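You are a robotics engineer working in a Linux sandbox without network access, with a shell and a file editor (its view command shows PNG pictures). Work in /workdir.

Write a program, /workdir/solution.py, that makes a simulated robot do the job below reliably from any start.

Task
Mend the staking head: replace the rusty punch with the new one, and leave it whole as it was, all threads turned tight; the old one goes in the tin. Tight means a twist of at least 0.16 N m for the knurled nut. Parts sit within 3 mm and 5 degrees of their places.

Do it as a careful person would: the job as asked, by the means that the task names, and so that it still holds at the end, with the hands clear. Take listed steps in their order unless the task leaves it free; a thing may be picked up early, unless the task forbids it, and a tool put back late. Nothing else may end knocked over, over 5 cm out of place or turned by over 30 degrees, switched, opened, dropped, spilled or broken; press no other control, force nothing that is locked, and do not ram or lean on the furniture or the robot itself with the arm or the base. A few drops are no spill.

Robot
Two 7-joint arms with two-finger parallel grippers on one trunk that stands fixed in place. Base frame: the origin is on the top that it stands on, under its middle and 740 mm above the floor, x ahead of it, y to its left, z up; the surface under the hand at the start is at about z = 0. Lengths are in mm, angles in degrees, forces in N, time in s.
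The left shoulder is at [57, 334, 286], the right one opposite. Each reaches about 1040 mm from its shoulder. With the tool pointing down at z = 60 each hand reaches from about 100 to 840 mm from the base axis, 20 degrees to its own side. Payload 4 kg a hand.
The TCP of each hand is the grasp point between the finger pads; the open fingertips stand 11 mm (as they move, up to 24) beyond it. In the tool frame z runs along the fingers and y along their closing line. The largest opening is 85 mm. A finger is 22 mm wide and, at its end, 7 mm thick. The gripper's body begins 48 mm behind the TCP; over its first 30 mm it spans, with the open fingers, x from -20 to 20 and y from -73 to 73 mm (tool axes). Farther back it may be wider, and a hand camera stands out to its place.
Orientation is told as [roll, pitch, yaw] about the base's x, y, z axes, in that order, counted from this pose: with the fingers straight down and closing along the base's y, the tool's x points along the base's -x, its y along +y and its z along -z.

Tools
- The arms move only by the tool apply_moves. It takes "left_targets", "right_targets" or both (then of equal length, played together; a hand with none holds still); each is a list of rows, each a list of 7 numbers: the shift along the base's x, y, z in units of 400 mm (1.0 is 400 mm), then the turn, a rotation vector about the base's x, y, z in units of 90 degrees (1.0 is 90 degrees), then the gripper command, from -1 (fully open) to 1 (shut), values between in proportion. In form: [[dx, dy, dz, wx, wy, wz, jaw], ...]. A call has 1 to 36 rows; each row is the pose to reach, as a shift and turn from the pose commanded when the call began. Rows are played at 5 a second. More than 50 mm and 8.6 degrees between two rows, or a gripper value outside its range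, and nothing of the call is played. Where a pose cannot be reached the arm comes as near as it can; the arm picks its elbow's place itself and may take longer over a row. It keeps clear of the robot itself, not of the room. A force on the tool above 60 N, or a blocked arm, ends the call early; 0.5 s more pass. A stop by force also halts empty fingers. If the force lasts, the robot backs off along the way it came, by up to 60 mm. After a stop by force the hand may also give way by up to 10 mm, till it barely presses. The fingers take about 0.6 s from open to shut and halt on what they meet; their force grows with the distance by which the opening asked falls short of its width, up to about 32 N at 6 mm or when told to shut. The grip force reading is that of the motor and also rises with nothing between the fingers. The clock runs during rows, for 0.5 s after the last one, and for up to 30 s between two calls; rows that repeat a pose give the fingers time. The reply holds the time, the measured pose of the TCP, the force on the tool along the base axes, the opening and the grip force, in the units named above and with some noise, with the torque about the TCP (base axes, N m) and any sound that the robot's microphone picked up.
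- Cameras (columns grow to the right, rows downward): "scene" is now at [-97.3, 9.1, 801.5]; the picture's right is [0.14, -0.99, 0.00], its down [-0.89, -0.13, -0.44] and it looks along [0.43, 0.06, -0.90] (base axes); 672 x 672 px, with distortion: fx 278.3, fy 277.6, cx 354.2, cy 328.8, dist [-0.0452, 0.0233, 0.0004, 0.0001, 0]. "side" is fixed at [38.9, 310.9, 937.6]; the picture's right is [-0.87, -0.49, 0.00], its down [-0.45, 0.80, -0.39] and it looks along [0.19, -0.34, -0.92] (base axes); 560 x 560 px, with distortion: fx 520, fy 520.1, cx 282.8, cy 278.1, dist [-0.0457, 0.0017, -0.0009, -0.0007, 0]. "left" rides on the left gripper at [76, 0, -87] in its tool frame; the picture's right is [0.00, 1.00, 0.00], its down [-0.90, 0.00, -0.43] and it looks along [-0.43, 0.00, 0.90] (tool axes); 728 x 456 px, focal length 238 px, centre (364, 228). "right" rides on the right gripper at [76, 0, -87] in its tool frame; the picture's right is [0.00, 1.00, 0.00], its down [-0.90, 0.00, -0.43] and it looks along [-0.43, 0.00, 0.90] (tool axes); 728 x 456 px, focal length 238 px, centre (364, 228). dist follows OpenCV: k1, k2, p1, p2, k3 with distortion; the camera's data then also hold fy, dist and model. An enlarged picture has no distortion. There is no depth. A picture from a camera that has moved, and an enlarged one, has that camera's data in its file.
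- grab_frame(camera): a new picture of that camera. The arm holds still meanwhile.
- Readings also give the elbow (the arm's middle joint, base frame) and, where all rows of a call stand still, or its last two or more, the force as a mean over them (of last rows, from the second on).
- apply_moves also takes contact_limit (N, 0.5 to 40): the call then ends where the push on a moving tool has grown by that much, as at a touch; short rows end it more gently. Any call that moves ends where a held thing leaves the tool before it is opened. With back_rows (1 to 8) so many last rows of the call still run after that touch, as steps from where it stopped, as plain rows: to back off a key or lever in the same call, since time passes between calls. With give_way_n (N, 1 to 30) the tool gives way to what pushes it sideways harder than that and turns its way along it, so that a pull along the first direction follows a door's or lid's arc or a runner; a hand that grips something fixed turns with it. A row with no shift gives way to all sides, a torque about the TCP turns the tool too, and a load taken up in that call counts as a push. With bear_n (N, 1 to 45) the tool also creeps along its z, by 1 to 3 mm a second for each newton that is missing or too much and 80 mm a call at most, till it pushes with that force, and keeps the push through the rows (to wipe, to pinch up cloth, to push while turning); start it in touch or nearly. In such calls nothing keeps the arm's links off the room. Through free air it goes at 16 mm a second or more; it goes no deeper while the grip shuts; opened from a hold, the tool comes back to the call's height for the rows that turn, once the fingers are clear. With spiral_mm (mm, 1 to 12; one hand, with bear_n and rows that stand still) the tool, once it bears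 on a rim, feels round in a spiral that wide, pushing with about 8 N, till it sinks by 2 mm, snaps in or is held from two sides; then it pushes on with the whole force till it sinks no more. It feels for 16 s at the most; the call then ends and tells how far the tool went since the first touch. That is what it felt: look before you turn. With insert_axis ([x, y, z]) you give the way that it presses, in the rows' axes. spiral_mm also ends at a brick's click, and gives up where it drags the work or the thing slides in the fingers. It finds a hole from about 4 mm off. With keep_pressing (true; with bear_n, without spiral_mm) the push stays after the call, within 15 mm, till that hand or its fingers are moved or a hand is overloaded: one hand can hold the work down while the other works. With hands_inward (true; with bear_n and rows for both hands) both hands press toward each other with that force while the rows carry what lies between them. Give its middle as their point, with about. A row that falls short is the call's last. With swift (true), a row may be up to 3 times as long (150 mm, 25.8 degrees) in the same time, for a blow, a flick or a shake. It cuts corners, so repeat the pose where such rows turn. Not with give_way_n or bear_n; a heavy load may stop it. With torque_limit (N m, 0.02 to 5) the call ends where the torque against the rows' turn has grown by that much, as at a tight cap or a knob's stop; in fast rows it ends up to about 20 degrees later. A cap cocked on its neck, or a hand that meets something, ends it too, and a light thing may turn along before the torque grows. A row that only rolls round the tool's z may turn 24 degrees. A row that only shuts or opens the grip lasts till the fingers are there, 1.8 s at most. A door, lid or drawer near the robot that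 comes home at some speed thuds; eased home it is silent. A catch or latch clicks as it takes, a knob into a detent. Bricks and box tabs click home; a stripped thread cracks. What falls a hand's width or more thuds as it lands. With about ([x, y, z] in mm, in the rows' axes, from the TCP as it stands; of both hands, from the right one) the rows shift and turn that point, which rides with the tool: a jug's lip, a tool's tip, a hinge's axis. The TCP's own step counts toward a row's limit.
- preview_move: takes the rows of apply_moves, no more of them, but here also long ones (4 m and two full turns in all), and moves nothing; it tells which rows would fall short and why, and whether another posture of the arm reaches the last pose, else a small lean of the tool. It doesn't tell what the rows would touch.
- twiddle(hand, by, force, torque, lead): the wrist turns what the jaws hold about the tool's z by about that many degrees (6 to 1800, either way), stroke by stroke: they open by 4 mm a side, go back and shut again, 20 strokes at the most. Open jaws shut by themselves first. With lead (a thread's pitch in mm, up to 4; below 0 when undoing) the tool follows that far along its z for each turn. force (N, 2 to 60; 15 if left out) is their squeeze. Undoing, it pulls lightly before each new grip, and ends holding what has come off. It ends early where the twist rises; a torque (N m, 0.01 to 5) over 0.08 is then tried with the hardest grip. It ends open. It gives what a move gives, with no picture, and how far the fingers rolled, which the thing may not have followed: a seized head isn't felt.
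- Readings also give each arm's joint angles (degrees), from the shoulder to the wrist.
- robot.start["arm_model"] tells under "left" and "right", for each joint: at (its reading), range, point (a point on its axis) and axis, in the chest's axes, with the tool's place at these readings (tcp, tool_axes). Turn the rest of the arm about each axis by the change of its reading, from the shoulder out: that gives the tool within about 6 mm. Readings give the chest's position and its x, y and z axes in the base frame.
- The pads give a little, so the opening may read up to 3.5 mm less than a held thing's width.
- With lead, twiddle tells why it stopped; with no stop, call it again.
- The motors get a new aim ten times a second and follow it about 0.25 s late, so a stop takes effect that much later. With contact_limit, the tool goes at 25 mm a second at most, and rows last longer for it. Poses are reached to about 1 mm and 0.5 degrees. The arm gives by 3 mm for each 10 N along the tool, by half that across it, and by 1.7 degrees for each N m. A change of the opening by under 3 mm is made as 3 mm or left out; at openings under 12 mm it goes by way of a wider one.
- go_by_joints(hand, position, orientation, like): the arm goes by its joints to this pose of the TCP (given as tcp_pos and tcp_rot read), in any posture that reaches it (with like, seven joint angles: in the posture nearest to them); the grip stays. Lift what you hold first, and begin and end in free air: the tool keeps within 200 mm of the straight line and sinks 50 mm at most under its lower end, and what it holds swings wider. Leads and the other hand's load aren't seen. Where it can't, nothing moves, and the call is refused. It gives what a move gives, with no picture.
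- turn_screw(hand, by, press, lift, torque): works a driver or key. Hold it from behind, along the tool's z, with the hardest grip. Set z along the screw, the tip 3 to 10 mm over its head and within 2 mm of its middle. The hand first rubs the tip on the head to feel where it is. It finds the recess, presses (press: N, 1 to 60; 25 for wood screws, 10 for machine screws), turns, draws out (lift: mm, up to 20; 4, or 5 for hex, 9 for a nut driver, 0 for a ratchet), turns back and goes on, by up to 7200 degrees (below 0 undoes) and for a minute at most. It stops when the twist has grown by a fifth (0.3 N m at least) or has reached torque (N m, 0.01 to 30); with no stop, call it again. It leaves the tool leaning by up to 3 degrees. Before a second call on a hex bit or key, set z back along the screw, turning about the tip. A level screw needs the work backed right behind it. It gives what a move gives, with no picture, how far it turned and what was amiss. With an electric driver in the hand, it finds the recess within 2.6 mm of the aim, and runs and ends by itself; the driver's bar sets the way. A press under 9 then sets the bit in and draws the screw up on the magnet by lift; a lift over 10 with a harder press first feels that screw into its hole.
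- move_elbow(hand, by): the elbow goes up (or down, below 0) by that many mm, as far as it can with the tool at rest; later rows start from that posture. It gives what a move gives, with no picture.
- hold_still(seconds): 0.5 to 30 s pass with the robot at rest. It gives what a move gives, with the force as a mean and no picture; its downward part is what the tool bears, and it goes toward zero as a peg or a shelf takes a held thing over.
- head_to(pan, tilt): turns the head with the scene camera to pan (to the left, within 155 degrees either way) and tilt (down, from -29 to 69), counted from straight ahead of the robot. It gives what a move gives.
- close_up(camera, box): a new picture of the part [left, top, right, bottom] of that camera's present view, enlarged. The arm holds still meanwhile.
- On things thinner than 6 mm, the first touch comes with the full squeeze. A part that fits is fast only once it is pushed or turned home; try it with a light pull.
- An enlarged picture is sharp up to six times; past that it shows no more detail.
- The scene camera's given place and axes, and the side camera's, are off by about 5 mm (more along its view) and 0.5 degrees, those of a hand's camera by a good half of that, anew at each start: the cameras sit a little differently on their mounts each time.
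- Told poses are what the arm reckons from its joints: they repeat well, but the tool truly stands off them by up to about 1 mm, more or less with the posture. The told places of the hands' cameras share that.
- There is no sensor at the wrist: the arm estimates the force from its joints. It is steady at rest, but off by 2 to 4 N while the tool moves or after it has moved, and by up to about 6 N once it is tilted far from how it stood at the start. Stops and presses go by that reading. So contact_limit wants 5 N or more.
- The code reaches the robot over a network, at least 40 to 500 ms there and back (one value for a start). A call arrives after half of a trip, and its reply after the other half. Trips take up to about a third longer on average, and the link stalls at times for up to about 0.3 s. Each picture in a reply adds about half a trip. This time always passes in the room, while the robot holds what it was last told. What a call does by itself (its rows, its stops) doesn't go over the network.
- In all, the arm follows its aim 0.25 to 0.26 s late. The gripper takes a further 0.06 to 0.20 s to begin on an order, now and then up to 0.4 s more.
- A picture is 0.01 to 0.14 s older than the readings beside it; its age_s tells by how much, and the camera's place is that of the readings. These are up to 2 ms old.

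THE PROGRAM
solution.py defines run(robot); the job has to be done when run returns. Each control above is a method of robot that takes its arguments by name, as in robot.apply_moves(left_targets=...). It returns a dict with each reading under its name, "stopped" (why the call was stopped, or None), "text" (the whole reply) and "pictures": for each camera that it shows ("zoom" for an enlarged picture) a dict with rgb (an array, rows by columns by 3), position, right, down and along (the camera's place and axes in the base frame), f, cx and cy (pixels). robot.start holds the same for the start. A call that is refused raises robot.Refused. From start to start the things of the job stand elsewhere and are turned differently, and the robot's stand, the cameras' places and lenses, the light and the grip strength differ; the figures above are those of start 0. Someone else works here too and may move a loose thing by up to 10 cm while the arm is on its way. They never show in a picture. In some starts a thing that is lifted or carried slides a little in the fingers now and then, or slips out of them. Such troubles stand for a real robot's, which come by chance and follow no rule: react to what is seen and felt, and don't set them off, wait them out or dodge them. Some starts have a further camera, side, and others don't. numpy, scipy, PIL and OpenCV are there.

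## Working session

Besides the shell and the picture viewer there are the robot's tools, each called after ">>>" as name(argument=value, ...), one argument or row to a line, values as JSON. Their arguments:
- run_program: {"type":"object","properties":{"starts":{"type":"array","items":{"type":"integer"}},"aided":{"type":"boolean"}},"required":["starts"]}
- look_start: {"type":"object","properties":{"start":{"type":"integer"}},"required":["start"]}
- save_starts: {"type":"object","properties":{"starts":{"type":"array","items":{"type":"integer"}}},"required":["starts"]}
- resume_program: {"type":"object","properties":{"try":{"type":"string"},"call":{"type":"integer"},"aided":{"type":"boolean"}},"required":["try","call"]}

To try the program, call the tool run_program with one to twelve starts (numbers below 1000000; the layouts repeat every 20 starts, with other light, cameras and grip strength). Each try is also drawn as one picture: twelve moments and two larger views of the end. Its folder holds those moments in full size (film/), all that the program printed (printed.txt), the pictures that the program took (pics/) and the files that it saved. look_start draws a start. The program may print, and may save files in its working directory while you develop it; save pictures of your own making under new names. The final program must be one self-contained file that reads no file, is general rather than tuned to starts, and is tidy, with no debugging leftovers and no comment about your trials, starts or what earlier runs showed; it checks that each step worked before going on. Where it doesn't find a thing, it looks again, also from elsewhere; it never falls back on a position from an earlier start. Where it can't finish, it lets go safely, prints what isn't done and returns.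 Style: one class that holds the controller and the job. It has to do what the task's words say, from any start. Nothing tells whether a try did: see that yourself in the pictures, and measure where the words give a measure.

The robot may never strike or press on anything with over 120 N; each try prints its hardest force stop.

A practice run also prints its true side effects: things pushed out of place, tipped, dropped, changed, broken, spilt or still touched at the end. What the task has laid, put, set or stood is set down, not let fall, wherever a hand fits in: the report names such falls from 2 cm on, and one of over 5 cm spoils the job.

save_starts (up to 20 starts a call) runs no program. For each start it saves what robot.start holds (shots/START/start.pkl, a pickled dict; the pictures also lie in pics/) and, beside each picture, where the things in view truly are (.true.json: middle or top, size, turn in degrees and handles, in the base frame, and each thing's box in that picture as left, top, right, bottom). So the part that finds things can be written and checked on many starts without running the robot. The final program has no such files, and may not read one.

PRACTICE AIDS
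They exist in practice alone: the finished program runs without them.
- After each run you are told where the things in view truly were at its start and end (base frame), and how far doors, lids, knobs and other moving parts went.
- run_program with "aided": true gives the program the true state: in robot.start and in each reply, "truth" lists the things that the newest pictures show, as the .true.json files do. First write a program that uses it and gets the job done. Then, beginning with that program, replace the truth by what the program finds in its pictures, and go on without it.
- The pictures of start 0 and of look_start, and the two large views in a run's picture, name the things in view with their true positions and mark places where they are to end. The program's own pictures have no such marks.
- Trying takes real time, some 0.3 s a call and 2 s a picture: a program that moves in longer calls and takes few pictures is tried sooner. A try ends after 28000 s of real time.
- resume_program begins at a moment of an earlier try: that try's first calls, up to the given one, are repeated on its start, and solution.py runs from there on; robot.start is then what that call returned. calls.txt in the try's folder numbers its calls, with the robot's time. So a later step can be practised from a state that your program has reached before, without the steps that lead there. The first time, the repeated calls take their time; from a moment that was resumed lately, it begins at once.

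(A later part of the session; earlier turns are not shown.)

```bash
cd /workdir; sed -n 900,1442p dev/core.py
```

```text
                self.tin = self.tin or self.find_tin(view)
                self.block = self.block or self.find_block(view)
                if self.tin and self.block:
                    break
        else:
            raise RuntimeError('not all of them are in view')
        self.map_bench(view)
        seen_at = self.head[:2].copy()
        if not self.look_from_above(self.head + UP * 120, on_head=True) or self.see_on_head(CAP, 28) is None:
            raise RuntimeError('the hand camera does not see the cap')
        self.scene_error += self.head[:2] - seen_at
        view.eye[:2] += self.head[:2] - seen_at
        self.map_bench(view)
        self.first_view = view
        self.places[NEW] = (np.r_[self.block.at, BLOCK_FLOOR], LEVEL)

    def survey(self):
        """Take a new look at the bench, on which things may have been moved."""
        view = self.scene_view()
        self.find_head(view)
        self.map_bench(view)
        return view

    def find_head(self, view):
        """Place the head by its dark square plate with bench round it, unless it is known better."""
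        bench = self.flatten(view, self.coloured(view, 'bench'), PLATE_TOP)
        plate = self.flatten(view, self.coloured(view, 'slate'), PLATE_TOP) * (1 - bench)
        plate[np.linalg.norm(MAP, axis=2) < 70] = 0
        span = np.arange(-110, 111, CELL)
        offsets = np.stack(np.meshgrid(span, span, indexing='ij'), -1)
        found = []
        for yaw in range(0, 90, 5):
            edge = self.distance(self.prism((0, 0), 0, (60, 60), yaw=yaw), offsets)
            score = self.mean_over(plate, np.abs(edge + 8) < 8) * self.mean_over(bench, np.abs(edge - 8) < 8)
            found.append((score.max(), MAP[np.unravel_index(score.argmax(), score.shape)], yaw))
        score, at, yaw = max(found, key=lambda entry: entry[0])
        if score > 0.4:
            self.head_yaw = yaw
            if self.head is None or np.linalg.norm(at - self.head[:2]) > 7:
                self.head = np.r_[at, 0.0]

    def rectangles(self, view, colour, top, closing):
        """The footprints of upright things of one colour: (middle, sides with the longer first, yaw)."""
        mask = self.coloured(view, colour)
        layer = np.uint8(self.flatten(view, mask, 0) * self.flatten(view, mask, top) > 0.5)
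        layer = cv2.morphologyEx(layer, cv2.MORPH_OPEN, np.ones((2, 2), np.uint8))
        count, labels = cv2.connectedComponents(cv2.dilate(layer, np.ones((closing, closing), np.uint8)))
        for label in range(1, count):
            points = MAP[(labels == label) & (layer > 0)]
            if len(points) > 300:
                middle, sides, yaw = cv2.minAreaRect(np.float32(points))
                yield np.array(middle), np.sort(sides)[::-1], yaw + 90 * (sides[0] < sides[1])

    def find_tin(self, view):
        for middle, sides, yaw in self.rectangles(view, 'orange', TIN_TOP, 15):
            if np.abs(sides - [130, 100]).max() < 22:
                return self.prism(middle, TIN_TOP, (55, 40), 10, yaw)
        return None

    def find_block(self, view):
        """A white block of the right size with bench round it."""
        bench = self.ring_mean(self.flatten(view, self.coloured(view, 'bench'), 0), 54, 64)
        found = [(np.abs(sides - [70, 60]).max() + 30 * (1 - self.on_map(bench, middle)), middle, yaw)
                 for middle, sides, yaw in self.rectangles(view, 'white', BLOCK_TOP, 3)]
        misfit, middle, yaw = min(found, key=lambda entry: entry[0], default=(np.inf, None, None))
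        return self.prism(middle, BLOCK_TOP, (35, 30), yaw=yaw) if misfit < 30 else None

    def find_tin_from_hand(self):
        for lift in (0, 110, 100):
            if lift:
                self.move([self.raised(self.stance(), lift)])
            tin = self.find_tin(self.picture(self.hand))
            if tin:
                self.tin = tin
                return
        raise RuntimeError('the tin is not seen from the hand')

    def map_bench(self, view):
        """Note the tin, the block, the bare bench, its outline and the leaflet: a big white sheet that shows the cap."""
        self.tin, self.block = self.find_tin(view) or self.tin, self.find_block(view) or self.block
        flat = self.flatten(view, view.rgb, 0)
        bench = self.flatten(view, self.coloured(view, 'bench'), 0) * (1 - self.unlike(flat, cv2.medianBlur(flat, 15)))
        self.free = self.depth_in(self.ring_mean(bench, 0, 4) > 0.65)
        outline = cv2.convexHull(cv2.findNonZero(np.uint8(self.free > 12)))
        self.inside = self.depth_in(np.pad(cv2.fillConvexPoly(np.zeros(bench.shape), outline, 1)[1:-1, 1:-1], 1)) + 12
        yellow = self.flatten(view, self.coloured(view, 'yellow'), 0)
        white = np.uint8(self.flatten(view, self.coloured(view, 'white'), 0) > 0.5)
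        white[np.linalg.norm(MAP - self.head[:2], axis=2) < 90] = 0
        outside = np.ones_like(white)
        for contour in cv2.findContours(cv2.morphologyEx(white, cv2.MORPH_CLOSE, np.ones((3, 3), np.uint8)),
                                        cv2.RETR_EXTERNAL, cv2.CHAIN_APPROX_SIMPLE)[0]:
            sheet = cv2.fillPoly(np.zeros_like(white), [contour], 1) > 0
            if sheet.sum() * CELL ** 2 > 15000 and yellow[sheet].sum() * CELL ** 2 > 400:
                outside[sheet] = 0
        self.leaflet = self.depth_in(outside)

    # ------------------------------------------------------------------ finding a part again

    def search(self, part):
        """Look on the head from two sides, then over the bench; a poor match counts only once nothing better shows."""
        view, yaw = self.survey(), None
        for _ in range(2 * self.belongs_on_top(part)):
            self.look_from_above(self.head + UP * 120, on_head=True, not_from=yaw)
            yaw, pose = self.stance()[3], self.see_on_head(part, 16)
            if pose is not None:
                self.stack.append(part)
                return pose
        pose, quality = None, FIT_OK
        for count, point in enumerate(self.candidates(part, view)):
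            pose, quality = max((pose, quality), self.identify(part, point), key=lambda fit: fit[1])
            if pose is not None and quality > FIT_SURE - 0.025 * count:
                break
        if pose is None:
            raise RuntimeError(f'the {part} is not found')
        return pose

    def candidates(self, part, view):
        """Places where a part may be, from the head's view and then from the hand's; each is brought into sight."""
        for point in self.sightings(part, view, 4) + [np.r_[self.block.at, BLOCK_TOP]] * (part == NEW):
            if self.look_from_above(point):
                yield point
        for radius, yaw in product((60, 200), (0, 90, -90, 180)):
            if self.look_from_above(self.head + radius * self.heading(yaw) + UP * PLATE_TOP):
                yield from self.sightings(part, self.picture(self.hand), 4)

    def belongs_on_top(self, part):
        return len(self.stack) == {OLD: 0, NEW: 0, COLLAR: 1, NUT: 2, CAP: 3}[part]

    def look_from_above(self, point, on_head=False, not_from=None):
        """Bring a hand camera to where it sees a point; tell whether that worked."""
        options = []
        for yaw in range(0, 360, 30):
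            for pitch in (0, 25, -25):
                stance = np.array([max(point[0], 80), point[1], 0, yaw, pitch], float)
                stance[2] = self.clear_height(stance) + 15
                sight = np.linspace(stance[:3] + self.frame(stance) @ CAMERA_AT, point, 30)
                prisms = [prism for prism in self.obstacles(on_head=on_head) if prism.top > point[2] + 5]
                hidden = 3 * max(20 - self.gap(sight, prisms, point), 0)
                repeated = 150 * (not_from is not None and abs(self.wrap(yaw - not_from)) < 80)
                options.append((self.crowding(stance, None, 70) + hidden + repeated, stance, 70))
        return self.go_with_best_hand(options, 0) is not None

    def sightings(self, part, view, count):
        """The likeliest places of a part in a view: spots of its size that stand out and were not there at first."""
        spec = PARTS[part]
        height = spec.radius
        flat = self.flatten(view, view.rgb, height)
        usual = cv2.medianBlur(flat, 2 * int(spec.radius * 1.3 + 6) + 1)
        odd = self.unlike(flat, usual) * (0.3 + self.flatten(view, self.coloured(view, spec.colour), height))
        known = np.zeros(view.rgb.shape[:2], np.uint8)
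        if view.tool is None:
            odd *= self.unlike(flat, self.flatten(view, self.first_view.rgb, height))
        else:
            known[int(0.64 * len(known)):] = 1
        solids = [self.prism_of(other, pose) for other, pose in self.places.items()
                  if pose is not None and other not in self.stack]
        spans = [(prism.at, 0, prism.top, prism.radius + prism.half.max()) for prism in solids + self.head_fittings()]
        for at, low, high, radius in spans + [(self.head[:2], BODY_TOP, self.stack_top(), 19)]:
            ring = [at + (radius + 3) * self.heading(yaw)[:2] for yaw in range(0, 360, 30)]
            outline = self.project(view, np.array([(*xy, z) for xy in ring for z in (low, high)]))
            cv2.fillConvexPoly(known, cv2.convexHull(np.int32(outline.clip(-5000, 5000))), 1)
        odd *= self.flatten(view, 1 - np.float32(known), height) * (self.leaflet > 0) * (self.inside > 12) * (MAP[..., 0] > 0)
        odd /= 1 + (np.linalg.norm(MAP - self.head[:2], axis=2) / 400) ** 2
        size = 0.7 * spec.radius / CELL
        score = cv2.GaussianBlur(odd, (0, 0), size) - cv2.GaussianBlur(odd, (0, 0), 4 * size)
        points = []
        while len(points) < count and score.max() > 0.02:
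            at = MAP[np.unravel_index(score.argmax(), score.shape)]
            score[np.linalg.norm(MAP - at, axis=2) < 15 + spec.radius] = 0
            ray = (np.r_[at, height] - view.eye) / (height - view.eye[2])
            tops = [prism.top for prism in self.platforms()
                    if self.distance(prism, (view.eye + ray * (prism.top + height - view.eye[2]))[:2]) < 0]
            ground = max(tops, default=0)
            points.append(np.r_[(view.eye + ray * (ground + height - view.eye[2]))[:2], ground])
        return points

    @staticmethod
    def unlike(image, other):
        """From 0 to 1, how much two images differ beyond their exposure."""
        ratio = np.log((np.float32(image) + 20) / (np.float32(other) + 20))
        ratio -= np.median(ratio[image.max(2) > 0], 0)
        return np.clip((np.abs(ratio).max(2) - 0.1) / 0.25, 0, 1)

    def identify(self, part, point):
        """The best pose of a part near a point, whether it stands, lies or leans on something, and its quality."""
        spec = PARTS[part]
        reach = 14 + spec.length / 4
        view = self.close_view(point + UP * spec.radius, reach + spec.length * 0.6)
        view.enough = 130
        ray = (point + UP * spec.radius - view.eye) / (point[2] + spec.radius - view.eye[2])

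        def lying(height, slopes):
            middle = view.eye + ray * (height + spec.radius - view.eye[2])
            axes = [self.axes_along(self.heading(yaw) + UP * slope) for yaw in range(0, 360, 10) for slope in slopes]
            return [(middle - axis[:, 2] * spec.length / 2, axis) for axis in axes]

        kinds = []
        for ground in {0} | {prism.top for prism in self.platforms() if self.distance(prism, point[:2]) < 15}:
            base = view.eye + ray * (ground + spec.radius - view.eye[2]) - UP * spec.radius
            kinds += [[(base, LEVEL)], lying(ground, [0])]
            if part == NEW and ground == BLOCK_TOP:
                kinds.append([(np.r_[base[:2], BLOCK_FLOOR], LEVEL)])
        if part != COLLAR and any(abs(self.distance(prism, point[:2])) < spec.length / 2 for prism in self.platforms()):
            slope = 1.25 * PLATE_TOP / spec.length
            kinds.append(lying(0.6 * PLATE_TOP, [-slope, slope]))
        fits = []
        for poses in kinds:
            pose, quality = self.fit_loose(view, part, poses, reach)
            contrast = self.share(view, part, pose, spec.colour) - self.share(view, part, pose, spec.colour, 2.2)
            doubts = sum(np.linalg.norm(miss[:2] - self.middle(part, pose)[:2]) < 25 for miss in self.misses)
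            fits.append((pose, quality * self.could_rest(part, pose) + 0.3 * (contrast - 0.3) - 0.06 * doubts))
        return max(fits, key=lambda fit: fit[1])

    def could_rest(self, part, pose):
        """Whether a part has something under it and is not inside another thing."""
        spec, middle, low, rise = PARTS[part], self.middle(part, pose), self.bottom(part, pose), pose[1][2, 2]
        if part == NEW and self.stands(pose) and self.distance(self.block, middle[:2]) < -5:
            return low > BLOCK_FLOOR - 3.5
        if 0.14 < abs(rise) < 0.7:
            upper_end = middle + np.sign(rise) * pose[1][:, 2] * spec.length / 2
            return low < 5 and any(self.distance(prism, upper_end[:2]) < 3 < self.distance(prism, middle[:2]) + 6
                                   for prism in self.platforms())
        tops = [prism.top for prism in self.platforms() if self.distance(prism, middle[:2]) < 5]
        return (low < 3.5 or any(abs(low - top) < 3.5 for top in tops)) and all(
            self.distance(prism, middle[:2]) > 0.6 * spec.radius * (prism.top > middle[2]) - 5
            for prism in self.obstacles(part) if prism.top > low + 3.5 and prism is not self.tin)

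    # ------------------------------------------------------------------ measuring parts

    def see_loose(self, part, pose, reach):
        """The exact pose of a part that should be within reach of a given one, or None."""
        view = self.close_view(self.middle(part, pose), reach + PARTS[part].length * 0.45 + PARTS[part].radius)
        seen, quality = self.fit_loose(view, part, [pose], reach)
        as_expected = np.linalg.norm(self.middle(part, seen) - self.middle(part, pose)) < 2.5
        return seen if quality > FIT_OK - 0.1 * as_expected else None

    def fit_loose(self, view, part, poses, reach):
        """Fit a part that rests on a flat top, also end for end; return its pose and the quality."""
        spec, standing = PARTS[part], self.stands(poses[0])
        sunk = part == NEW and standing and self.distance(self.block, poses[0][0][:2]) < 5
        shape = 'glint' if part == NEW and not standing else spec.shape
        model = Record(solids=[(shape, 0)], others=[], floor=BLOCK_TOP if sunk else -np.inf)
        freedom = self.freedom(np.diag([3, 3, 1]), np.diag([0.01, 0.01, 0] if standing else [0.04, 0.04, 0.15]))
        pose, quality = self.fit(view, model, poses, LEVEL[:2], reach, freedom)
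        if not standing:
            turned = self.turned(pose, self.middle(part, pose), UP, range(-6, 7, 3))
            pose, quality = self.fit(view, model, turned, LEVEL[:2], 2.5, freedom)
        flipped = (pose[0] + pose[1][:, 2] * spec.length, pose[1] * [1, -1, -1])
< truncated lines 249-305 >
...eat + rise * (rise > SEAT_PLAY)), LEVEL

    def check_hold(self):
        """See how the part sits in the fingers; tell whether it has slid."""
        part, spec = self.held.part, PARTS[self.held.part]
        view = self.close_view(self.middle(part, self.held_pose(self.stance())), 12 + spec.length * 0.4 + spec.radius)
        origin, axes = view.tool
        pose, has_slid = self.fit_held(view, spec, (origin + axes @ self.held.pose[0], axes @ self.held.pose[1]))
        self.held = self.grasp(part, pose, view.tool)
        return has_slid

    def fit_held(self, view, spec, expected):
        """Fit a held part where it should be, and where its weight may have drawn and turned it."""
        x, y, z = view.tool[1].T
        across = np.cross(y, UP)
        model = Record(solids=[(spec.shape, 0)], others=[], floor=-np.inf)
        kept, kept_quality = self.fit(view, model, [expected], [x, z], 0.3,
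                                      self.freedom([0.3 * x, 0.3 * y, 0.3 * z], [0.01 * x, 0.004 * y]))
        pivot = view.tool[0] + z * (self.tip(view.width) - 6)
        turned = self.turned((expected[0] - 5 * UP, expected[1]), pivot - 5 * UP, y, range(-30, 31, 5))
        slid, slid_quality = self.fit(view, model, turned, [0.3 * across, UP], 8,
                                      self.freedom([0.6 * across, 0.3 * y, 2 * UP], [0.01 * x, 0.03 * y]))
        has_slid = slid_quality > max(kept_quality + 0.1, FIT_OK - 0.1)
        return slid if has_slid else kept, has_slid

    # ------------------------------------------------------------------ calibrating a hand camera

    def calibrate(self):
        """Find the camera's true place on the hand from how it sees the finger pads against the bench."""
        at = np.r_[max(self.head[0], 220), self.head[1] / 2, 235]
        options = []
        for yaw in range(0, 360, 30):
            behind = at[:2] + np.outer([130, 180, 230], self.heading(yaw)[:2])
            stance = np.r_[at, yaw, 0]
            options.append((self.rate(stance) - self.on_map(self.free, behind).clip(0, 70).mean(), stance, WIDE_OPEN))
        for _ in range(3):
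            yaw = self.go_best(options, 0)[3]
            views = []
            for opening, box in ((85, (189, 230, 539, 449)), (40, (252, 225, 476, 365)), (14, (252, 225, 476, 365))):
                self.fingers(opening)
                views.append(self.picture(self.hand, box))
            mount, quality = self.fit_mount(views)
            if quality > FIT_OK:
                self.mounts[self.hand] = mount
                return
            options = [option for option in options if abs(self.wrap(option[1][3] - yaw)) > 45]
        raise RuntimeError(f'the {self.hand} camera does not see its fingers')

    def fit_mount(self, views):
        def edges(view, pose):
            points, tangents = self.pad_edges(view.width)
            return pose[0] + (points - CAMERA_AT) @ pose[1].T, tangents @ pose[1].T

        for view in views:
            view.eye, view.axes = CAMERA_AT, CAMERA_AXES
            self.find_edges(view)
        pose = (CAMERA_AT, LEVEL)
        for reach, count in ((12.5, 21), (1.5, 7)):
            shifts = self.grid(LEVEL, reach, count)
            score = sum(self.agreement(view, *edges(view, pose), shifts, max(2, reach / count * view.f / 100)) for view in views)
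            pose = (pose[0] + shifts[score.argmax()], LEVEL)
        pose = self.refine(views, edges, pose, self.freedom(3 * LEVEL, 0.006 * LEVEL))
        quality = np.mean([self.agreement(view, *edges(view, pose)) for view in views])
        return (CAMERA_AT + (CAMERA_AT - pose[0]) @ pose[1], CAMERA_AXES @ pose[1]), quality

    def pad_edges(self, width):
        """Points and tangents of the edges of the pads that their camera sees, in the tool frame."""
        end = self.tip(width) + 0.002 * width
        root, half, corner, y = end - PAD.length, PAD.half, PAD.corner, width / 2 + 0.075
        sight = CAMERA_AT[[0, 2]] - (half - corner, end - corner)
        grazing = np.arctan2(sight[1], sight[0]) + np.arccos(corner / np.linalg.norm(sight))
        x, z = half - corner + corner * np.cos(grazing), end - corner + corner * np.sin(grazing)
        lines = [((half, y + PAD.rubber, root + 1), (half, y + PAD.rubber, end - corner), 24),
                 ((half, y + PAD.thick, root + 1), (half, y + PAD.thick, end - corner), 24),
                 ((-half, y, root + 1), (-half, y, end - corner), 24),
                 ((half, y + PAD.rubber + 0.7, root), (half, y + PAD.thick - 0.7, root), 8),
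                 ((x, y + 0.7, z), (x, y + PAD.thick - 0.7, z), 12),
                 ((corner - half, y, end), (half - corner, y, end), 8)]
        arc = np.radians(np.linspace(10, 80, 8))
        points = np.vstack([np.linspace(a, b, count) for a, b, count in lines] + [
            np.c_[corner - half - corner * np.cos(arc), np.full(8, y), end - corner + corner * np.sin(arc)]])
        tangents = np.vstack([np.tile(np.subtract(b, a), (count, 1)) for a, b, count in lines] + [
            np.c_[np.sin(arc), np.zeros(8), np.cos(arc)]])
        return np.vstack([points, points * [1, -1, 1]]), np.vstack([tangents, tangents * [1, -1, 1]])

    # ------------------------------------------------------------------ fitting edges

    def fit(self, view, model, poses, directions, reach, freedom):
        """Search the poses, shifted along two directions, for the best fit of a model; return it and its quality."""
        def edges(_, pose):
            return self.model_edges(view, model, pose)

        self.find_edges(view)
        scale = view.f / np.linalg.norm(poses[0][0] + model.solids[-1][1] * UP - view.eye)
        step = max(reach / 14, 2 / scale)
        shifts = self.grid(directions, reach, 2 * int(reach / step) + 1)
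        starts = []
        for pose in poses:
            points, tangents = edges(view, pose)
            if len(points) >= 20:
                score = self.agreement(view, points, tangents, shifts, max(1.5, 0.6 * step * scale))
                starts.append((score.max(), (pose[0] + shifts[score.argmax()], pose[1])))
        fits = [(poses[0], 0.0)]
        shifts = self.grid(directions, min(2 * step, reach), 13)
        for _, pose in sorted(starts, key=lambda start: -start[0])[:3]:
            pose = (pose[0] + shifts[self.agreement(view, *edges(view, pose), shifts).argmax()], pose[1])
            pose = self.refine([view], edges, pose, freedom)
            fits.append((pose, self.agreement(view, *edges(view, pose))[0]))
        return max(fits, key=lambda fit: fit[1])

    @staticmethod
    def freedom(shifts, turns):
        """Motions of one standard deviation as rows of (shift in mm, turn in radians)."""
        return np.vstack([np.c_[shifts, np.zeros((len(shifts), 3))], np.c_[np.zeros((len(turns), 3)), turns]])

    @staticmethod
    def grid(directions, reach, count):
        steps = np.linspace(-reach, reach, count) if count > 1 else [0]
        return np.stack(np.meshgrid(*[steps] * len(directions)), -1).reshape(-1, len(directions)) @ np.array(directions)

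    @staticmethod
    def find_edges(view):
        """Add gradients to a view, and for each direction the distance to the nearest edge that runs so."""
        if view.near is not None:
            return
        image = cv2.GaussianBlur(np.sqrt(np.float32(view.rgb) + 6), (0, 0), 1.2)
        view.gx, view.gy = gx, gy = cv2.Sobel(image, cv2.CV_32F, 1, 0) / 8, cv2.Sobel(image, cv2.CV_32F, 0, 1) / 8
        view.noise = max(float(np.median(np.hypot(gx, gy).max(2))), 0.012)
        scaled = [np.int16(np.clip(gradient * 100 / view.noise, -2e4, 2e4)) for gradient in (gx, gy)]
        edge = cv2.Canny(*scaled, 250, 450, L2gradient=True) > 0
        heading = np.arctan2(2 * (gx * gy).sum(2), (gx ** 2 - gy ** 2).sum(2)) / (2 * np.pi) * EDGE_BINS
        view.near = np.stack([cv2.distanceTransform(
            np.uint8(~edge | (np.abs((heading - index + EDGE_BINS / 2) % EDGE_BINS - EDGE_BINS / 2) > 1.1)),
            cv2.DIST_L2, 3) for index in range(EDGE_BINS)]).clip(0, 100)

    def normals(self, view, points, tangents):
        along = self.project(view, points + 0.01 * tangents) - self.project(view, points)
        return along[:, ::-1] * [-1, 1] / (np.linalg.norm(along, axis=1, keepdims=True) + 1e-12)

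    def agreement(self, view, points, tangents, shifts=np.zeros((1, 3)), tolerance=1.5):
        """For each shift, the share of the model's edge points that lie on an edge of the picture."""
        normals = self.normals(view, points, tangents)
        bins = np.round(np.arctan2(normals[:, 1], normals[:, 0]) / np.pi * EDGE_BINS).astype(int) % EDGE_BINS
        pixels = np.round(self.project(view, points + shifts[:, None])).astype(int)
        inner = pixels.clip(0, np.array(view.rgb.shape[1::-1]) - 1)
        near = view.near[bins, inner[..., 1], inner[..., 0]]
        return ((pixels == inner).all(2) * np.exp(-0.5 * (near / tolerance) ** 2)).sum(1) / max(len(points), view.enough)

    def refine(self, views, edges, pose, freedom):
        """Move a pose within its freedom till the model's edges lie on the picture's (Gauss-Newton)."""
        moved = np.zeros(len(freedom))
        for reach in (6, 4, 3, 2, 2, 2):
            matrix, pull = np.eye(len(freedom)), -moved
            for view in views:
                points, tangents = edges(view, pose)
                if len(points) < 5:
                    continue
                normals = self.normals(view, points, tangents)
                offsets, weights = self.edge_offsets(view, points, normals, reach)
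                local = (points - view.eye) @ view.axes.T
                slopes = np.c_[normals, -(normals * local[:, :2]).sum(1) / local[:, 2]] * view.f / local[:, 2:] @ view.axes
                jacobian = np.c_[slopes, np.cross(points - pose[0], slopes)] @ freedom.T
                weighted = jacobian.T * weights / (1 + (2 * offsets / reach) ** 2) / 4
                matrix, pull = matrix + weighted @ jacobian, pull + weighted @ offsets
            step = np.linalg.solve(matrix, pull)
            moved = moved + step
            motion = step @ freedom
            pose = (pose[0] + motion[:3], Rotation.from_rotvec(motion[3:]).as_matrix() @ pose[1])
        return pose

    def edge_offsets(self, view, points, normals, reach):
        """For each point, the pixels along its normal to the best edge, and the weight of that edge."""
        steps = np.arange(-reach - 1, reach + 1.01, 0.5)
        at = np.float32(self.project(view, points)[:, None] + steps[:, None] * normals[:, None])
        gx, gy = (cv2.remap(gradient, at[..., 0], at[..., 1], cv2.INTER_CUBIC) for gradient in (view.gx, view.gy))
        across = np.linalg.norm(gx * normals[:, None, :1] + gy * normals[:, None, 1:], axis=2)
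        along = np.linalg.norm(gy * normals[:, None, :1] - gx * normals[:, None, 1:], axis=2)[:, 1:-1]
        before, peak, after = across[:, :-2], across[:, 1:-1], across[:, 2:]
        merit = ((peak >= before) & (peak > after) & (peak > 2 * along)) * peak ** 2 / (peak ** 2 + (6 * view.noise) ** 2)
        merit = merit * np.exp(-0.5 * (steps[1:-1] / reach) ** 2)
        best = np.arange(len(points)), merit.argmax(1)
        curve = np.minimum(before[best] - 2 * peak[best] + after[best], -1e-9)
        return steps[1:-1][best[1]] + 0.25 * (before[best] - after[best]) / curve * (merit[best] > 0), merit[best]

    def model_edges(self, view, model, pose):
        """Points and tangents of the rings and silhouettes of a model that a view shows."""
        solids = [(shape, (pose[0] + height * pose[1][:, 2], pose[1])) for shape, height in model.solids]
        points, tangents = [], []
        for shape, (origin, axes) in solids:
            local, along = self.outline(SHAPES[shape], (view.eye - origin) @ axes)
            points.append(origin + local @ axes.T)
            tangents.append(along @ axes.T)
        points, tangents = np.vstack(points), np.vstack(tangents)
        shown = ~self.hidden(view, points, solids + model.others) & (points[:, 2] > model.floor)
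        return points[shown], tangents[shown]

    @staticmethod
    def outline(shape, eye):
        """Points and tangents of a shape's sharp rings and of its silhouette from an eye."""
        points, tangents = [], []
        for height, radius, sharp in np.vstack([shape.outer, shape.bore]):
            if sharp:
                angles = np.linspace(0, 2 * np.pi, int(np.clip(9 * radius, 12, 72)), endpoint=False)
                points.append(np.c_[radius * np.cos(angles), radius * np.sin(angles), np.full(len(angles), height)])
                tangents.append(np.c_[-np.sin(angles), np.cos(angles), np.zeros(len(angles))])
        for (z0, r0, _), (z1, r1, _) in zip(shape.outer, shape.outer[1:]):
            cosine = (r0 + (r1 - r0) * (eye[2] - z0) / (z1 - z0)) / np.hypot(*eye[:2]) if z1 - z0 >= 2 else 1
            if abs(cosine) < 1:
                count = int(np.clip((z1 - z0) / 0.7, 2, 30))
                for angle in np.arctan2(eye[1], eye[0]) + np.array([-1, 1]) * np.arccos(cosine):
                    low, high = (np.array([r * np.cos(angle), r * np.sin(angle), z]) for z, r in ((z0, r0), (z1, r1)))
                    points.append(low + np.outer((np.arange(count) + 0.5) / count, high - low))
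                    tangents.append(np.tile(high - low, (count, 1)))
        return np.vstack(points), np.vstack(tangents)

    def hidden(self, view, points, solids):
        """Which points are out of the picture, behind a solid or behind the fingers."""
        pixels = self.project(view, points)
        hidden = ((pixels < 3) | (pixels > np.array(view.rgb.shape[1::-1]) - 4)).any(1)
        toward = (view.eye - points) / np.linalg.norm(view.eye - points, axis=1, keepdims=True)
        samples = points[:, None] + (0.3 * 1.13 ** np.arange(50))[:, None] * toward[:, None]
        for name, (origin, axes) in solids:
            local, shape, skin = (samples - origin) @ axes, SHAPES[name], 0.12
            height, radius = local[..., 2], np.hypot(local[..., 0], local[..., 1])
            outer = np.minimum(*(np.interp(height + shift, *shape.outer.T[:2], left=0, right=0) for shift in (-skin, skin)))
            bore = np.interp(height, *shape.bore.T[:2], left=-1, right=-1)
            hidden |= ((radius < outer - skin) & (radius > bore + skin)).any(1)
        eye, local = (view.eye - view.tool[0]) @ view.tool[1], (points - view.tool[0]) @ view.tool[1]
        z, y = self.tip(view.width), view.width / 2
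        for box in (((-11, y + 0.3, z - 38), (11, y + 7, z)), ((-7, y + 6, z - 38), (7, y + 13, z - 7)),
                    ((-19, y + 1, -70), (19, 70, z - 44)), ((-32, -40, -120), (32, 40, -62))):
            for side in ([1, 1, 1], [1, -1, 1]):
                crossings = (np.array(box)[:, None] - local * side) / ((eye - local) * side + 1e-9)
                hidden |= crossings.min(0).max(1).clip(0) < crossings.max(0).min(1)
        return hidden


def run(robot):
    Mender(robot).run()
```

```bash
cd /workdir; sed -n 1140,1212p dev/core.py; cat dev/harness.py dev/mk.sh dev/lg.sh dev/ed.py dev/f_drop.py dev/f_move.py
```

```text
        shape = 'glint' if part == NEW and not standing else spec.shape
        model = Record(solids=[(shape, 0)], others=[], floor=BLOCK_TOP if sunk else -np.inf)
        freedom = self.freedom(np.diag([3, 3, 1]), np.diag([0.01, 0.01, 0] if standing else [0.04, 0.04, 0.15]))
        pose, quality = self.fit(view, model, poses, LEVEL[:2], reach, freedom)
        if not standing:
            turned = self.turned(pose, self.middle(part, pose), UP, range(-6, 7, 3))
            pose, quality = self.fit(view, model, turned, LEVEL[:2], 2.5, freedom)
        flipped = (pose[0] + pose[1][:, 2] * spec.length, pose[1] * [1, -1, -1])
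        if part == COLLAR and pose[1][2, 2] < -0.7:
            pose = flipped
        elif part in (CAP, NUT):
            pose, quality = max((pose, quality), self.fit(view, model, [flipped], LEVEL[:2], 1.5, freedom),
                                key=lambda fit: fit[1] + 0.04 * (fit[0] is pose))
        return pose, quality * self.colour_fits(view, part, pose)

    def colour_fits(self, view, part, pose):
        """Whether a fitted part has its colour: this tells brass from screw heads and rust from steel."""
        if part == NEW:
            return self.share(view, part, pose, 'orange') < 0.6
        return part == NUT or self.share(view, part, pose, PARTS[part].colour) > 0.15

    def share(self, view, part, pose, colour, scale=1):
        """How much of a part's thick end has a colour, with its girth scaled."""
        spec, mask = PARTS[part], np.zeros(view.rgb.shape[:2], np.uint8)
        ring = [scale * spec.radius * self.heading(yaw) + UP * z
                for yaw in range(0, 360, 30) for z in (0, min(spec.length, 5 * spec.radius))]
        outline = self.project(view, pose[0] + np.array(ring) @ pose[1].T)
        cv2.fillConvexPoly(mask, cv2.convexHull(np.int32(outline.clip(-5000, 5000))), 1)
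        return (self.coloured(view, colour) * mask).sum() / max(mask.sum(), 1)

    def view_of_head(self, reach=8):
        top = self.stack_top()
        return self.close_view(self.head + UP * (top + BODY_TOP) / 2, reach + 22 + 0.3 * (top - BODY_TOP))

    def find_axis(self, view, reach, covered_by=None):
        """Place the head by the holder and the parts that sit on it; tell whether that worked."""
        solids = [('holder', 0)] + [(PARTS[part].shape, PARTS[part].seat) for part in self.stack if part != covered_by]
        others = [(PARTS[covered_by].shape, (self.head + UP * PARTS[covered_by].seat, LEVEL))] if covered_by else []
        if self.held:
            others.append((PARTS[self.held.part].shape, self.held_pose(self.stance())))
        model = Record(solids=solids, others=others, floor=-np.inf)
        pose, quality = self.fit(view, model, [(self.head * [1, 1, 0], LEVEL)], LEVEL[:2], reach,
                                 self.freedom(np.diag([3, 3, 1]), np.zeros((0, 3))))
        if quality > FIT_OK - 0.1:
            self.head = pose[0]
        return quality > FIT_OK - 0.1

    def see_on_head(self, part, reach=6):
        """The pose of a part on top of the head, or None if it is not there."""
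        spec = PARTS[part]
        view = self.view_of_head(reach) if part in self.stack else self.close_view(self.head + UP * 112, 62)
        centred = part != CAP and self.find_axis(view, min(reach, 8), covered_by=part)
        below = [('holder', (self.head, LEVEL))]
        below += [(PARTS[other].shape, (self.head + UP * PARTS[other].seat, LEVEL)) for other in self.stack if other != part]
        model = Record(solids=[(spec.shape, 0)], others=below, floor=-np.inf)
        poses = [(self.head + UP * (spec.seat + rise), LEVEL) for rise in np.arange(0, 13, 1.5 if centred else 4)]
        play = 0.4 if centred else 3
        pose, quality = self.fit(view, model, poses, LEVEL[:2], 0.5 if centred else reach,
                                 self.freedom(np.diag([play, play, 3]), 0.005 * LEVEL[:2]))
        if quality < FIT_OK - 0.16 * centred or not self.colour_fits(view, part, pose):
            return None
        if not centred:
            self.head[:2] = pose[0][:2]
        rise = pose[0][2] - self.head[2] - spec.seat
        return self.head + UP * (spec.seat + rise * (rise > SEAT_PLAY)), LEVEL

    def check_hold(self):
        """See how the part sits in the fingers; tell whether it has slid."""
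        part, spec = self.held.part, PARTS[self.held.part]
        view = self.close_view(self.middle(part, self.held_pose(self.stance())), 12 + spec.length * 0.4 + spec.radius)
        origin, axes = view.tool
        pose, has_slid = self.fit_held(view, spec, (origin + axes @ self.held.pose[0], axes @ self.held.pose[1]))
        self.held = self.grasp(part, pose, view.tool)


# ---- development harness
import time, pickle, traceback, os
class Dev(Mender):
    def __init__(self, robot):
        if RESUME:
            self.__dict__.update(pickle.load(open('/workdir/runs/' + RESUME, 'rb'))); self.robot = robot; self.readings = robot.start
            self.pan = getattr(self, 'pan', 0); self.misses = getattr(self, 'misses', []); self.parked = set()
        else:
            super().__init__(robot)
        self.n = 0; self.logf = open('dev.log', 'w'); self.truth = {}; self.views = []; self.k = 0; self.skip = FROM
    def dump(self):
        d = {k: v for k, v in vars(self).items() if k not in ('robot', 'logf', 'views', 'readings')}
        d['lenses'] = {k: dict(v, rgb=np.zeros(v['rgb'].shape[:2], bool)) for k, v in d['lenses'].items()}
        pickle.dump(d, open('state_%d.pkl' % self.n, 'wb'))
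    def log(self, *a):
        print(self.n, 't%.0f' % self.readings['clock'], self.hand[0], *a, file=self.logf, flush=True)
    def call(self, name, **kw):
        self.n += 1
        try:
            r = super().call(name, **kw)
        except RuntimeError as e:
            self.log(name, 'RAISED', e); raise
        for t in r.get('truth', []):
            if 'centre' in t: self.truth[t['name']] = t
        opts = {k: v for k, v in kw.items() if 'targets' not in k and k not in ('box', 'hand')}
        extra = [l for l in r['text'].split('\n') if l.startswith('heard') or 'reach' in l or 'short' in l or 'rolled' in l]
        if name == 'preview_move':
            if 'every row' not in r['text']: self.log('preview', r['text'][22:200])
        elif name not in ('close_up', 'grab_frame'):
            self.log(name, np.round(self.stance(), 1).tolist(), 'w', self.width(), 'F', self.readings[self.hand + '_contact_force'], 'J7', self.readings[self.hand + '_joint angles'][6], opts or '', (r['stopped'] or '')[:70], extra or '')
        return r
    def tr(self, part):
        t = self.truth.get(part); return (t['centre'], t['yaw'], t['tilt']) if t else ''
    def picture(self, camera, box=None):
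        v = super().picture(camera, box); self.k += 1; v.k = self.k
        d = dict(vars(v)); d['rgb'] = cv2.imencode('.jpg', v.rgb, [1, 97])[1]; d['truth'] = dict(self.truth); self.views.append(d)
        return v
    def fit(self, view, model, poses, directions, reach, freedom):
        t = time.process_time(); pose, q = super().fit(view, model, poses, directions, reach, freedom)
        self.log('  fit v%d' % view.k, [s for s, _ in model.solids], 'n', len(poses), 'reach', reach, 'at', np.round(pose[0], 1).tolist(), 'axis', np.round(pose[1][:, 2], 2).tolist(), 'moved', np.round(pose[0] - poses[len(poses) // 2 if len(poses) == 13 else 0][0], 1).tolist(), 'q %.2f' % q, '%.1fs' % (time.process_time() - t))
        self.views[view.k - 1].setdefault('fits', []).append(dict(model=vars(model), pose=pose, q=q, poses=poses, directions=directions, reach=reach, freedom=freedom, uv=self.project(view, self.model_edges(view, model, pose)[0])))
        return pose, q
    def fit_mount(self, views):
        m, q = super().fit_mount(views); self.log('mount', np.round(m[0] - CAMERA_AT, 1), 'q %.2f' % q); return m, q
    def check_hold(self):
        s = super().check_hold(); self.log('hold', self.held.part, np.round(self.held.pose[0], 1), 'pitch %.1f' % self.resting_pitch(self.held.pose)[0], 'SLID' if s else '', self.tr(self.held.part))
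        if s: print('slid', self.held.part, self.n)
        return s
    def attempt(self, title, step, arguments):
        if self.skip and self.skip not in title: return True
        self.skip = None
        self.log('=====', title)
        if not RESUME and title[:3] in ('tak', 'put', 'fit'): self.dump()
        return super().attempt(title, step, arguments)
    def find_layout(self):
        super().find_layout(); self.log('layout', np.round(self.head), round(self.head_yaw), np.round(self.tin.at), np.round(self.block.at))
    def sightings(self, part, view, count):
        p = super().sightings(part, view, count); self.log('sightings v%d' % view.k, part, np.round(p).tolist(), self.tr(part)); return p
    def search(self, part):
        print('search', part, self.n); self.log('SEARCH', part); p = super().search(part); self.log('found', np.round(self.middle(part, p), 1), np.round(p[1][:, 2], 2), self.tr(part)); return p
    def go_best(self, options, lift, back=0, required=True):
        h = super().go_best(options, lift, back, required)
        if h is not None:
            c = [o for o in options if np.allclose(o[1][3:], h[3:])]; self.log('  went cost %.0f (best %.0f) opening %.0f' % (min(o[0] for o in c), min(o[0] for o in options), self.openings[self.hand]))
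        return h
    def make_room(self, part, pose):
        print('make room', part, self.n); self.log('MAKE ROOM', part); super().make_room(part, pose)
    def drop(self):
        """Fault injection: the part falls out of the fingers."""
        for jaw in (1 - 2 * (self.width() + 9) / 85, 1):
            self.robot.apply_moves(**{self.hand + '_targets': [[0] * 6 + [jaw]] * 2})
        self.n += 2; self.stay()
DEV = Dev
RESUME = FROM = None
def run(robot):
    d = DEV(robot)
    try:
        d.run()
    except Exception:
        print(traceback.format_exc()[-900:])
    finally:
        pickle.dump(d.views, open('views.pkl', 'wb'))
cd /workdir/dev; cat core.py harness.py "$@" > ../solution.py; python3 -m pyflakes core.py 2>/dev/null; python3 -c "import ast;ast.parse(open('../solution.py').read())"
# lg.sh run from to
awk -v a=$2 -v b=$3 '$1>=a && $1<=b' /workdir/runs/$1/dev.log | cut -c1-230 | sed 's/apply_moves/mv/; s/stopped in row/row/; s/(left hand): the force on the tool.*/TOUCH/; s/(right hand): the force on the tool.*/TOUCH/; s/contact_limit/cl/; s/, /,/g; s/ J7 [-0-9.]*//; s/-0.0,/0,/g; s/0.0,/0,/g'
def rep(pairs, f='/workdir/dev/core.py'):
    s=open(f).read()
    for a,b in pairs:
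        assert s.count(a)==1,(s.count(a),a[:80])
        s=s.replace(a,b)
    open(f,'w').write(s)
def method(name, new, f='/workdir/dev/core.py'):
    import re
    s=open(f).read()
    m=re.search(r'(    @staticmethod\n)?    def '+name+r'\(.*?\n(?=\n    (def |@static|# ---)|\n\ndef run)',s,re.S)
    assert m,name
    s=s[:m.start()]+(new.strip('\n')+'\n' if new.strip() else '')+s[m.end()+(0 if new.strip() else 1):]
    open(f,'w').write(s)
class F(Dev):
    COUNT = 3
    def run(self):
        self.rng = np.random.default_rng(int(abs(sum(self.robot.start['left_tcp_pos']) * 1000 + self.robot.start['pictures']['left']['rgb'].sum())))
        carries = [('take off the ' + CAP), 'take off the ' + NUT, 'take off the ' + COLLAR, 'put the ' + OLD, 'fit the ' + NEW, 'fit the ' + COLLAR, 'fit the ' + NUT, 'fit the ' + CAP]
        w = np.array([1, 1, 1.3, 1.3, 2.2, 1.3, 1, 1]); self.plan = list(self.rng.choice(carries, self.COUNT, replace=False, p=w / w.sum())); self.armed = False
        super().run()
    def attempt(self, title, step, arguments):
        self.armed = any(title.startswith(p) for p in self.plan)
        return super().attempt(title, step, arguments)
    def call(self, name, **kw):
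        key = self.hand + '_targets'
        if self.armed and self.held and name == 'apply_moves' and len(kw) == 1 and len(kw[key]) >= 5 and np.hypot(*kw[key][-1][:2]) * 400 > 60:
            rows = [list(r) for r in kw[key]][:30]; k = int(self.rng.integers(1, len(rows)))
            rows = rows[:k + 3] + [rows[min(k + 2, len(rows) - 1)]] * 5
            rows = [r[:6] + [1 - 2 * (self.width() + 9) / 85 if k <= i < k + 4 else 1] for i, r in enumerate(rows)]
            self.armed = False; print('INJECT', self.held.part, self.n + 1); self.log('INJECT', self.held.part, k)
            try:
                super().call(name, **{key: rows}); self.stay()
            finally: pass
        return super().call(name, **kw)
DEV = F
class F(Dev):
    def run(self):
        self.rng = np.random.default_rng(int(abs(sum(self.robot.start['left_tcp_pos']) * 1000 + self.robot.start['pictures']['left']['rgb'].sum())))
        self.when = self.rng.choice(['take off the ' + NUT, 'take off the ' + COLLAR, 'fit the ' + COLLAR, 'fit the ' + CAP, 'put the'])
        super().run()
    def shift(self, at):
        while True:
            d = self.rng.uniform(25, 98) * self.heading(self.rng.uniform(0, 360))
            if np.linalg.norm(at[:2] + d[:2]) > 150 and at[0] + d[0] > 70: return d
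    def attempt(self, title, step, arguments):
        if title.startswith('put the'):
            d = self.shift(self.tin.at); self.tin.at = self.tin.at + d[:2]; print('BELIEF tin', d.round())
        if title == 'fit the ' + NEW:
            d = self.shift(self.block.at); self.block.at = self.block.at + d[:2]; self.places[NEW] = (self.places[NEW][0] + d, LEVEL); print('BELIEF block', d.round())
        if title.startswith(self.when):
            d = self.shift(self.head); self.head = self.head + d; print('BELIEF head', title, d.round())
            for p in self.stack:
                if self.places.get(p): self.places[p] = (self.places[p][0] + d, LEVEL)
        return super().attempt(title, step, arguments)
DEV = F
```

```bash
cd /workdir; ls runs | tail -30; ls runs/026* | head -30
```

```text
021_start6
022_start6
023_start8
024_start20
024_start21
024_start22
024_start23
024_start24
024_start25
024_start27
024_start29
024_start31
024_start36
024_start37
024_start39
025_start17
025_start3
025_start9
026_start40
026_start41
026_start42
026_start43
026_start44
026_start45
026_start46
026_start48
026_start49
026_start51
026_start55
026_start57
runs/026_start40:
calls.txt
dev.log
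film
film.png
pics
printed.txt
solution.py
state_124.pkl
state_147.pkl
state_220.pkl
state_23.pkl
state_270.pkl
state_389.pkl
state_40.pkl
state_412.pkl
state_78.pkl
views.pkl

runs/026_start41:
calls.txt
dev.log
film
film.png
pics
printed.txt
solution.py
state_106.pkl
state_129.pkl
state_164.pkl
```

```bash
cd /workdir; for s in 43 45 49 51 48; do echo == $s; cat runs/026_start$s/printed.txt | cut -c1-200; done; sh dev/lg.sh 026_start51 23 45
```

```text
== 43
BELIEF head take off the brass collar [ -2. -59.   0.]
search brass collar 81
BELIEF tin [-9. 97.  0.]
Trying to put the rusty punch in the tin: no clear way leads there.
BELIEF block [-14. -70.   0.]
search new punch 184
The staking head is mended.
== 45
BELIEF tin [ 77. -22.   0.]
BELIEF block [-12.  56.   0.]
search new punch 140
Trying to fit the new punch: the new punch left the fingers.
search new punch 193
Trying to fit the new punch: the right arm stopped short (out of reach).
Trying to fit the new punch: the right arm stopped short (out of reach).
Trying to fit the new punch: the right arm stopped short (out of reach).
Trying to fit the new punch: the right arm stopped short (out of reach).
Not done: fit the new punch; fit the brass collar; fit the knurled nut; fit the guard cap; take the hands away
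Trying to take the hands away: the right arm stopped short (out of reach).
Trying to take the hands away: the right arm stopped short (out of reach).
Trying to take the hands away: the right arm stopped short (out of reach).
Trying to take the hands away: the right arm stopped short (out of reach).
Trying to take the hands away: the right arm stopped short (out of reach).
== 49
BELIEF tin [-16.  56.   0.]
Trying to put the rusty punch in the tin: no clear way leads there.
slid rusty punch 114
Trying to put the rusty punch in the tin: no clear way leads there.
BELIEF block [21. 79.  0.]
search new punch 219
Trying to fit the knurled nut: the fingers closed to 0.0 mm, not on the knurled nut.
search knurled nut 312
BELIEF head fit the guard cap [ 94. -27.   0.]
Trying to fit the guard cap: the head is not seen from the hand.
The staking head is mended.
== 51
slid guard cap 33
BELIEF tin [79. -8.  0.]
BELIEF head put the rusty punch in the tin [49. 65.  0.]
search rusty punch 109
BELIEF block [47. 66.  0.]
search new punch 142
Trying to fit the knurled nut: the knurled nut left the fingers.
search knurled nut 239
The staking head is mended.
== 48
Trying to take off the knurled nut: the knurled nut left the fingers.
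search knurled nut 78
BELIEF head take off the brass collar [-82. -13.   0.]
search brass collar 113
Trying to take off the brass collar: the brass collar left the fingers.
search brass collar 137
BELIEF tin [-32.  -9.   0.]
BELIEF block [ 24. -90.   0.]
search new punch 211
The staking head is mended.
23 t40 r mv [181.2,88.4,219.3,-105.4,0.1] w 70.4 F [-0.8,-1.2,1.6]   
24 t41 r mv [179.8,88.4,220,-104.7,0.0] w 64.3 F [-0.3,-1.5,1.0]   
24 t41 r   went cost 0 (best 0) opening 64
25 t41 r   fit v6 ['cap'] n 4 reach 16 at [180.8,88.7,66.6] axis [0,0,1.0] moved [-0.1,0.1,0.6] q 0.90 0.4s
26 t44 r mv [181.3,88.6,219.9,-105.2,0.1] w 64.3 F [-0.4,0.1,1.3]   
27 t49 r mv [180.4,89.1,129.9,-104.6,0.0] w 64.3 F [-0.1,-0.4,3.3] {'cl': 8}  
28 t51 r mv [180.6,89.2,130,-104.7,0.0] w 44.4 F [0,-0.7,1.4]   ['heard: pop']
29 t56 r mv [181.3,89.3,213.5,-104.7,-0.2] w 44.0 F [-0.7,-1.3,0.2] {'cl': 25}  
31 t60 r mv [199.8,-60.3,229.0,-120.2,0.0] w 44.0 F [0.5,-0.5,0.2]   
32 t62 r mv [199.9,-60.1,88.8,-120.1,0.0] w 44.0 F [-1.7,0.2,3.0]   
32 t62 r   went cost 24 (best 24) opening 0
33 t62 r   fit v7 ['cap'] n 1 reach 0.3 at [199.8,-60.5,25.7] axis [0.01,0.01,1.0] moved [0,0,0.4] q 0.70 0.2s
33 t62 r   fit v7 ['cap'] n 13 reach 8 at [198.8,-61.8,25.6] axis [0.02,0.02,1.0] moved [-0.9,-1.4,5.3] q 0.86 0.2s
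33 t62 r hold guard cap [-1.9  0.  63.6] pitch 1.5 SLID ([200,-60,67.0],3.0,2)
34 t64 r mv [199.8,-59.1,83.9,-119.8,1.4] w 44.0 F [-0.3,-1.6,1.8]   
35 t67 r mv [200.5,-60.3,64.4,-120.2,1.5] w 44.0 F [0,-1.7,2.2] {'cl': 6} row 14 TOUCH
36 t69 r mv [200.5,-60.1,64.4,-120.2,1.5] w 64.0 F [0,-1.4,1.6]   
37 t71 r mv [200.3,-59.7,158.4,-120.1,1.7] w 64.0 F [0.1,-1.3,0.4]   
38 t71 r   fit v8 ['cap'] n 1 reach 8 at [200.4,-60.4,0.5] axis [0,0,1.0] moved [0.1,0.2,0.5] q 0.82 0.3s
38 t71 r   fit v8 ['cap'] n 1 reach 1.5 at [200.5,-60.3,82.8] axis [0,-1.0] moved [0,0.1,-1.7] q 0.79 0.0s
38 t71 r ===== take off the knurled nut
40 t74 r mv [180.4,88.3,204.7,-105.1,-0.3] w 64.0 F [0.4,-1.4,2.1]   
41 t76 r mv [181.2,88.3,205.2,-104.7,0.3] w 48.8 F [-0.2,-0.3,1.4]   
41 t76 r   went cost 0 (best 0) opening 49
42 t76 r   fit v9 ['holder','punch','collar'] n 1 reach 8 at [180.3,84.9,0.9] axis [0,0,1.0] moved [-0.6,-3.8,0.9] q 0.64 0.3s
42 t76 r   fit v9 ['nut'] n 9 reach 0.5 at [180.4,85.4,99.6] axis [0,0,1.0] moved [0.1,0.5,0.7] q 0.92 0.2s
43 t78 r mv [180.2,85.4,205.3,-105.2,-0.1] w 48.8 F [0.2,-2.1,1.0]   
44 t84 r mv [180.3,84.6,125.1,-105.1,-0.3] w 48.8 F [0.5,-1.3,2.5] {'cl': 8}  
45 t144 r twiddle [180.7,84.5,129.0,74.5,0.6] w 44.4 F [1.0,0.8,1.6] {'by': -720,'force': 30,'torque': 0.5,'lead': -1.5}  ['fingers rolled: -720.0']
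```

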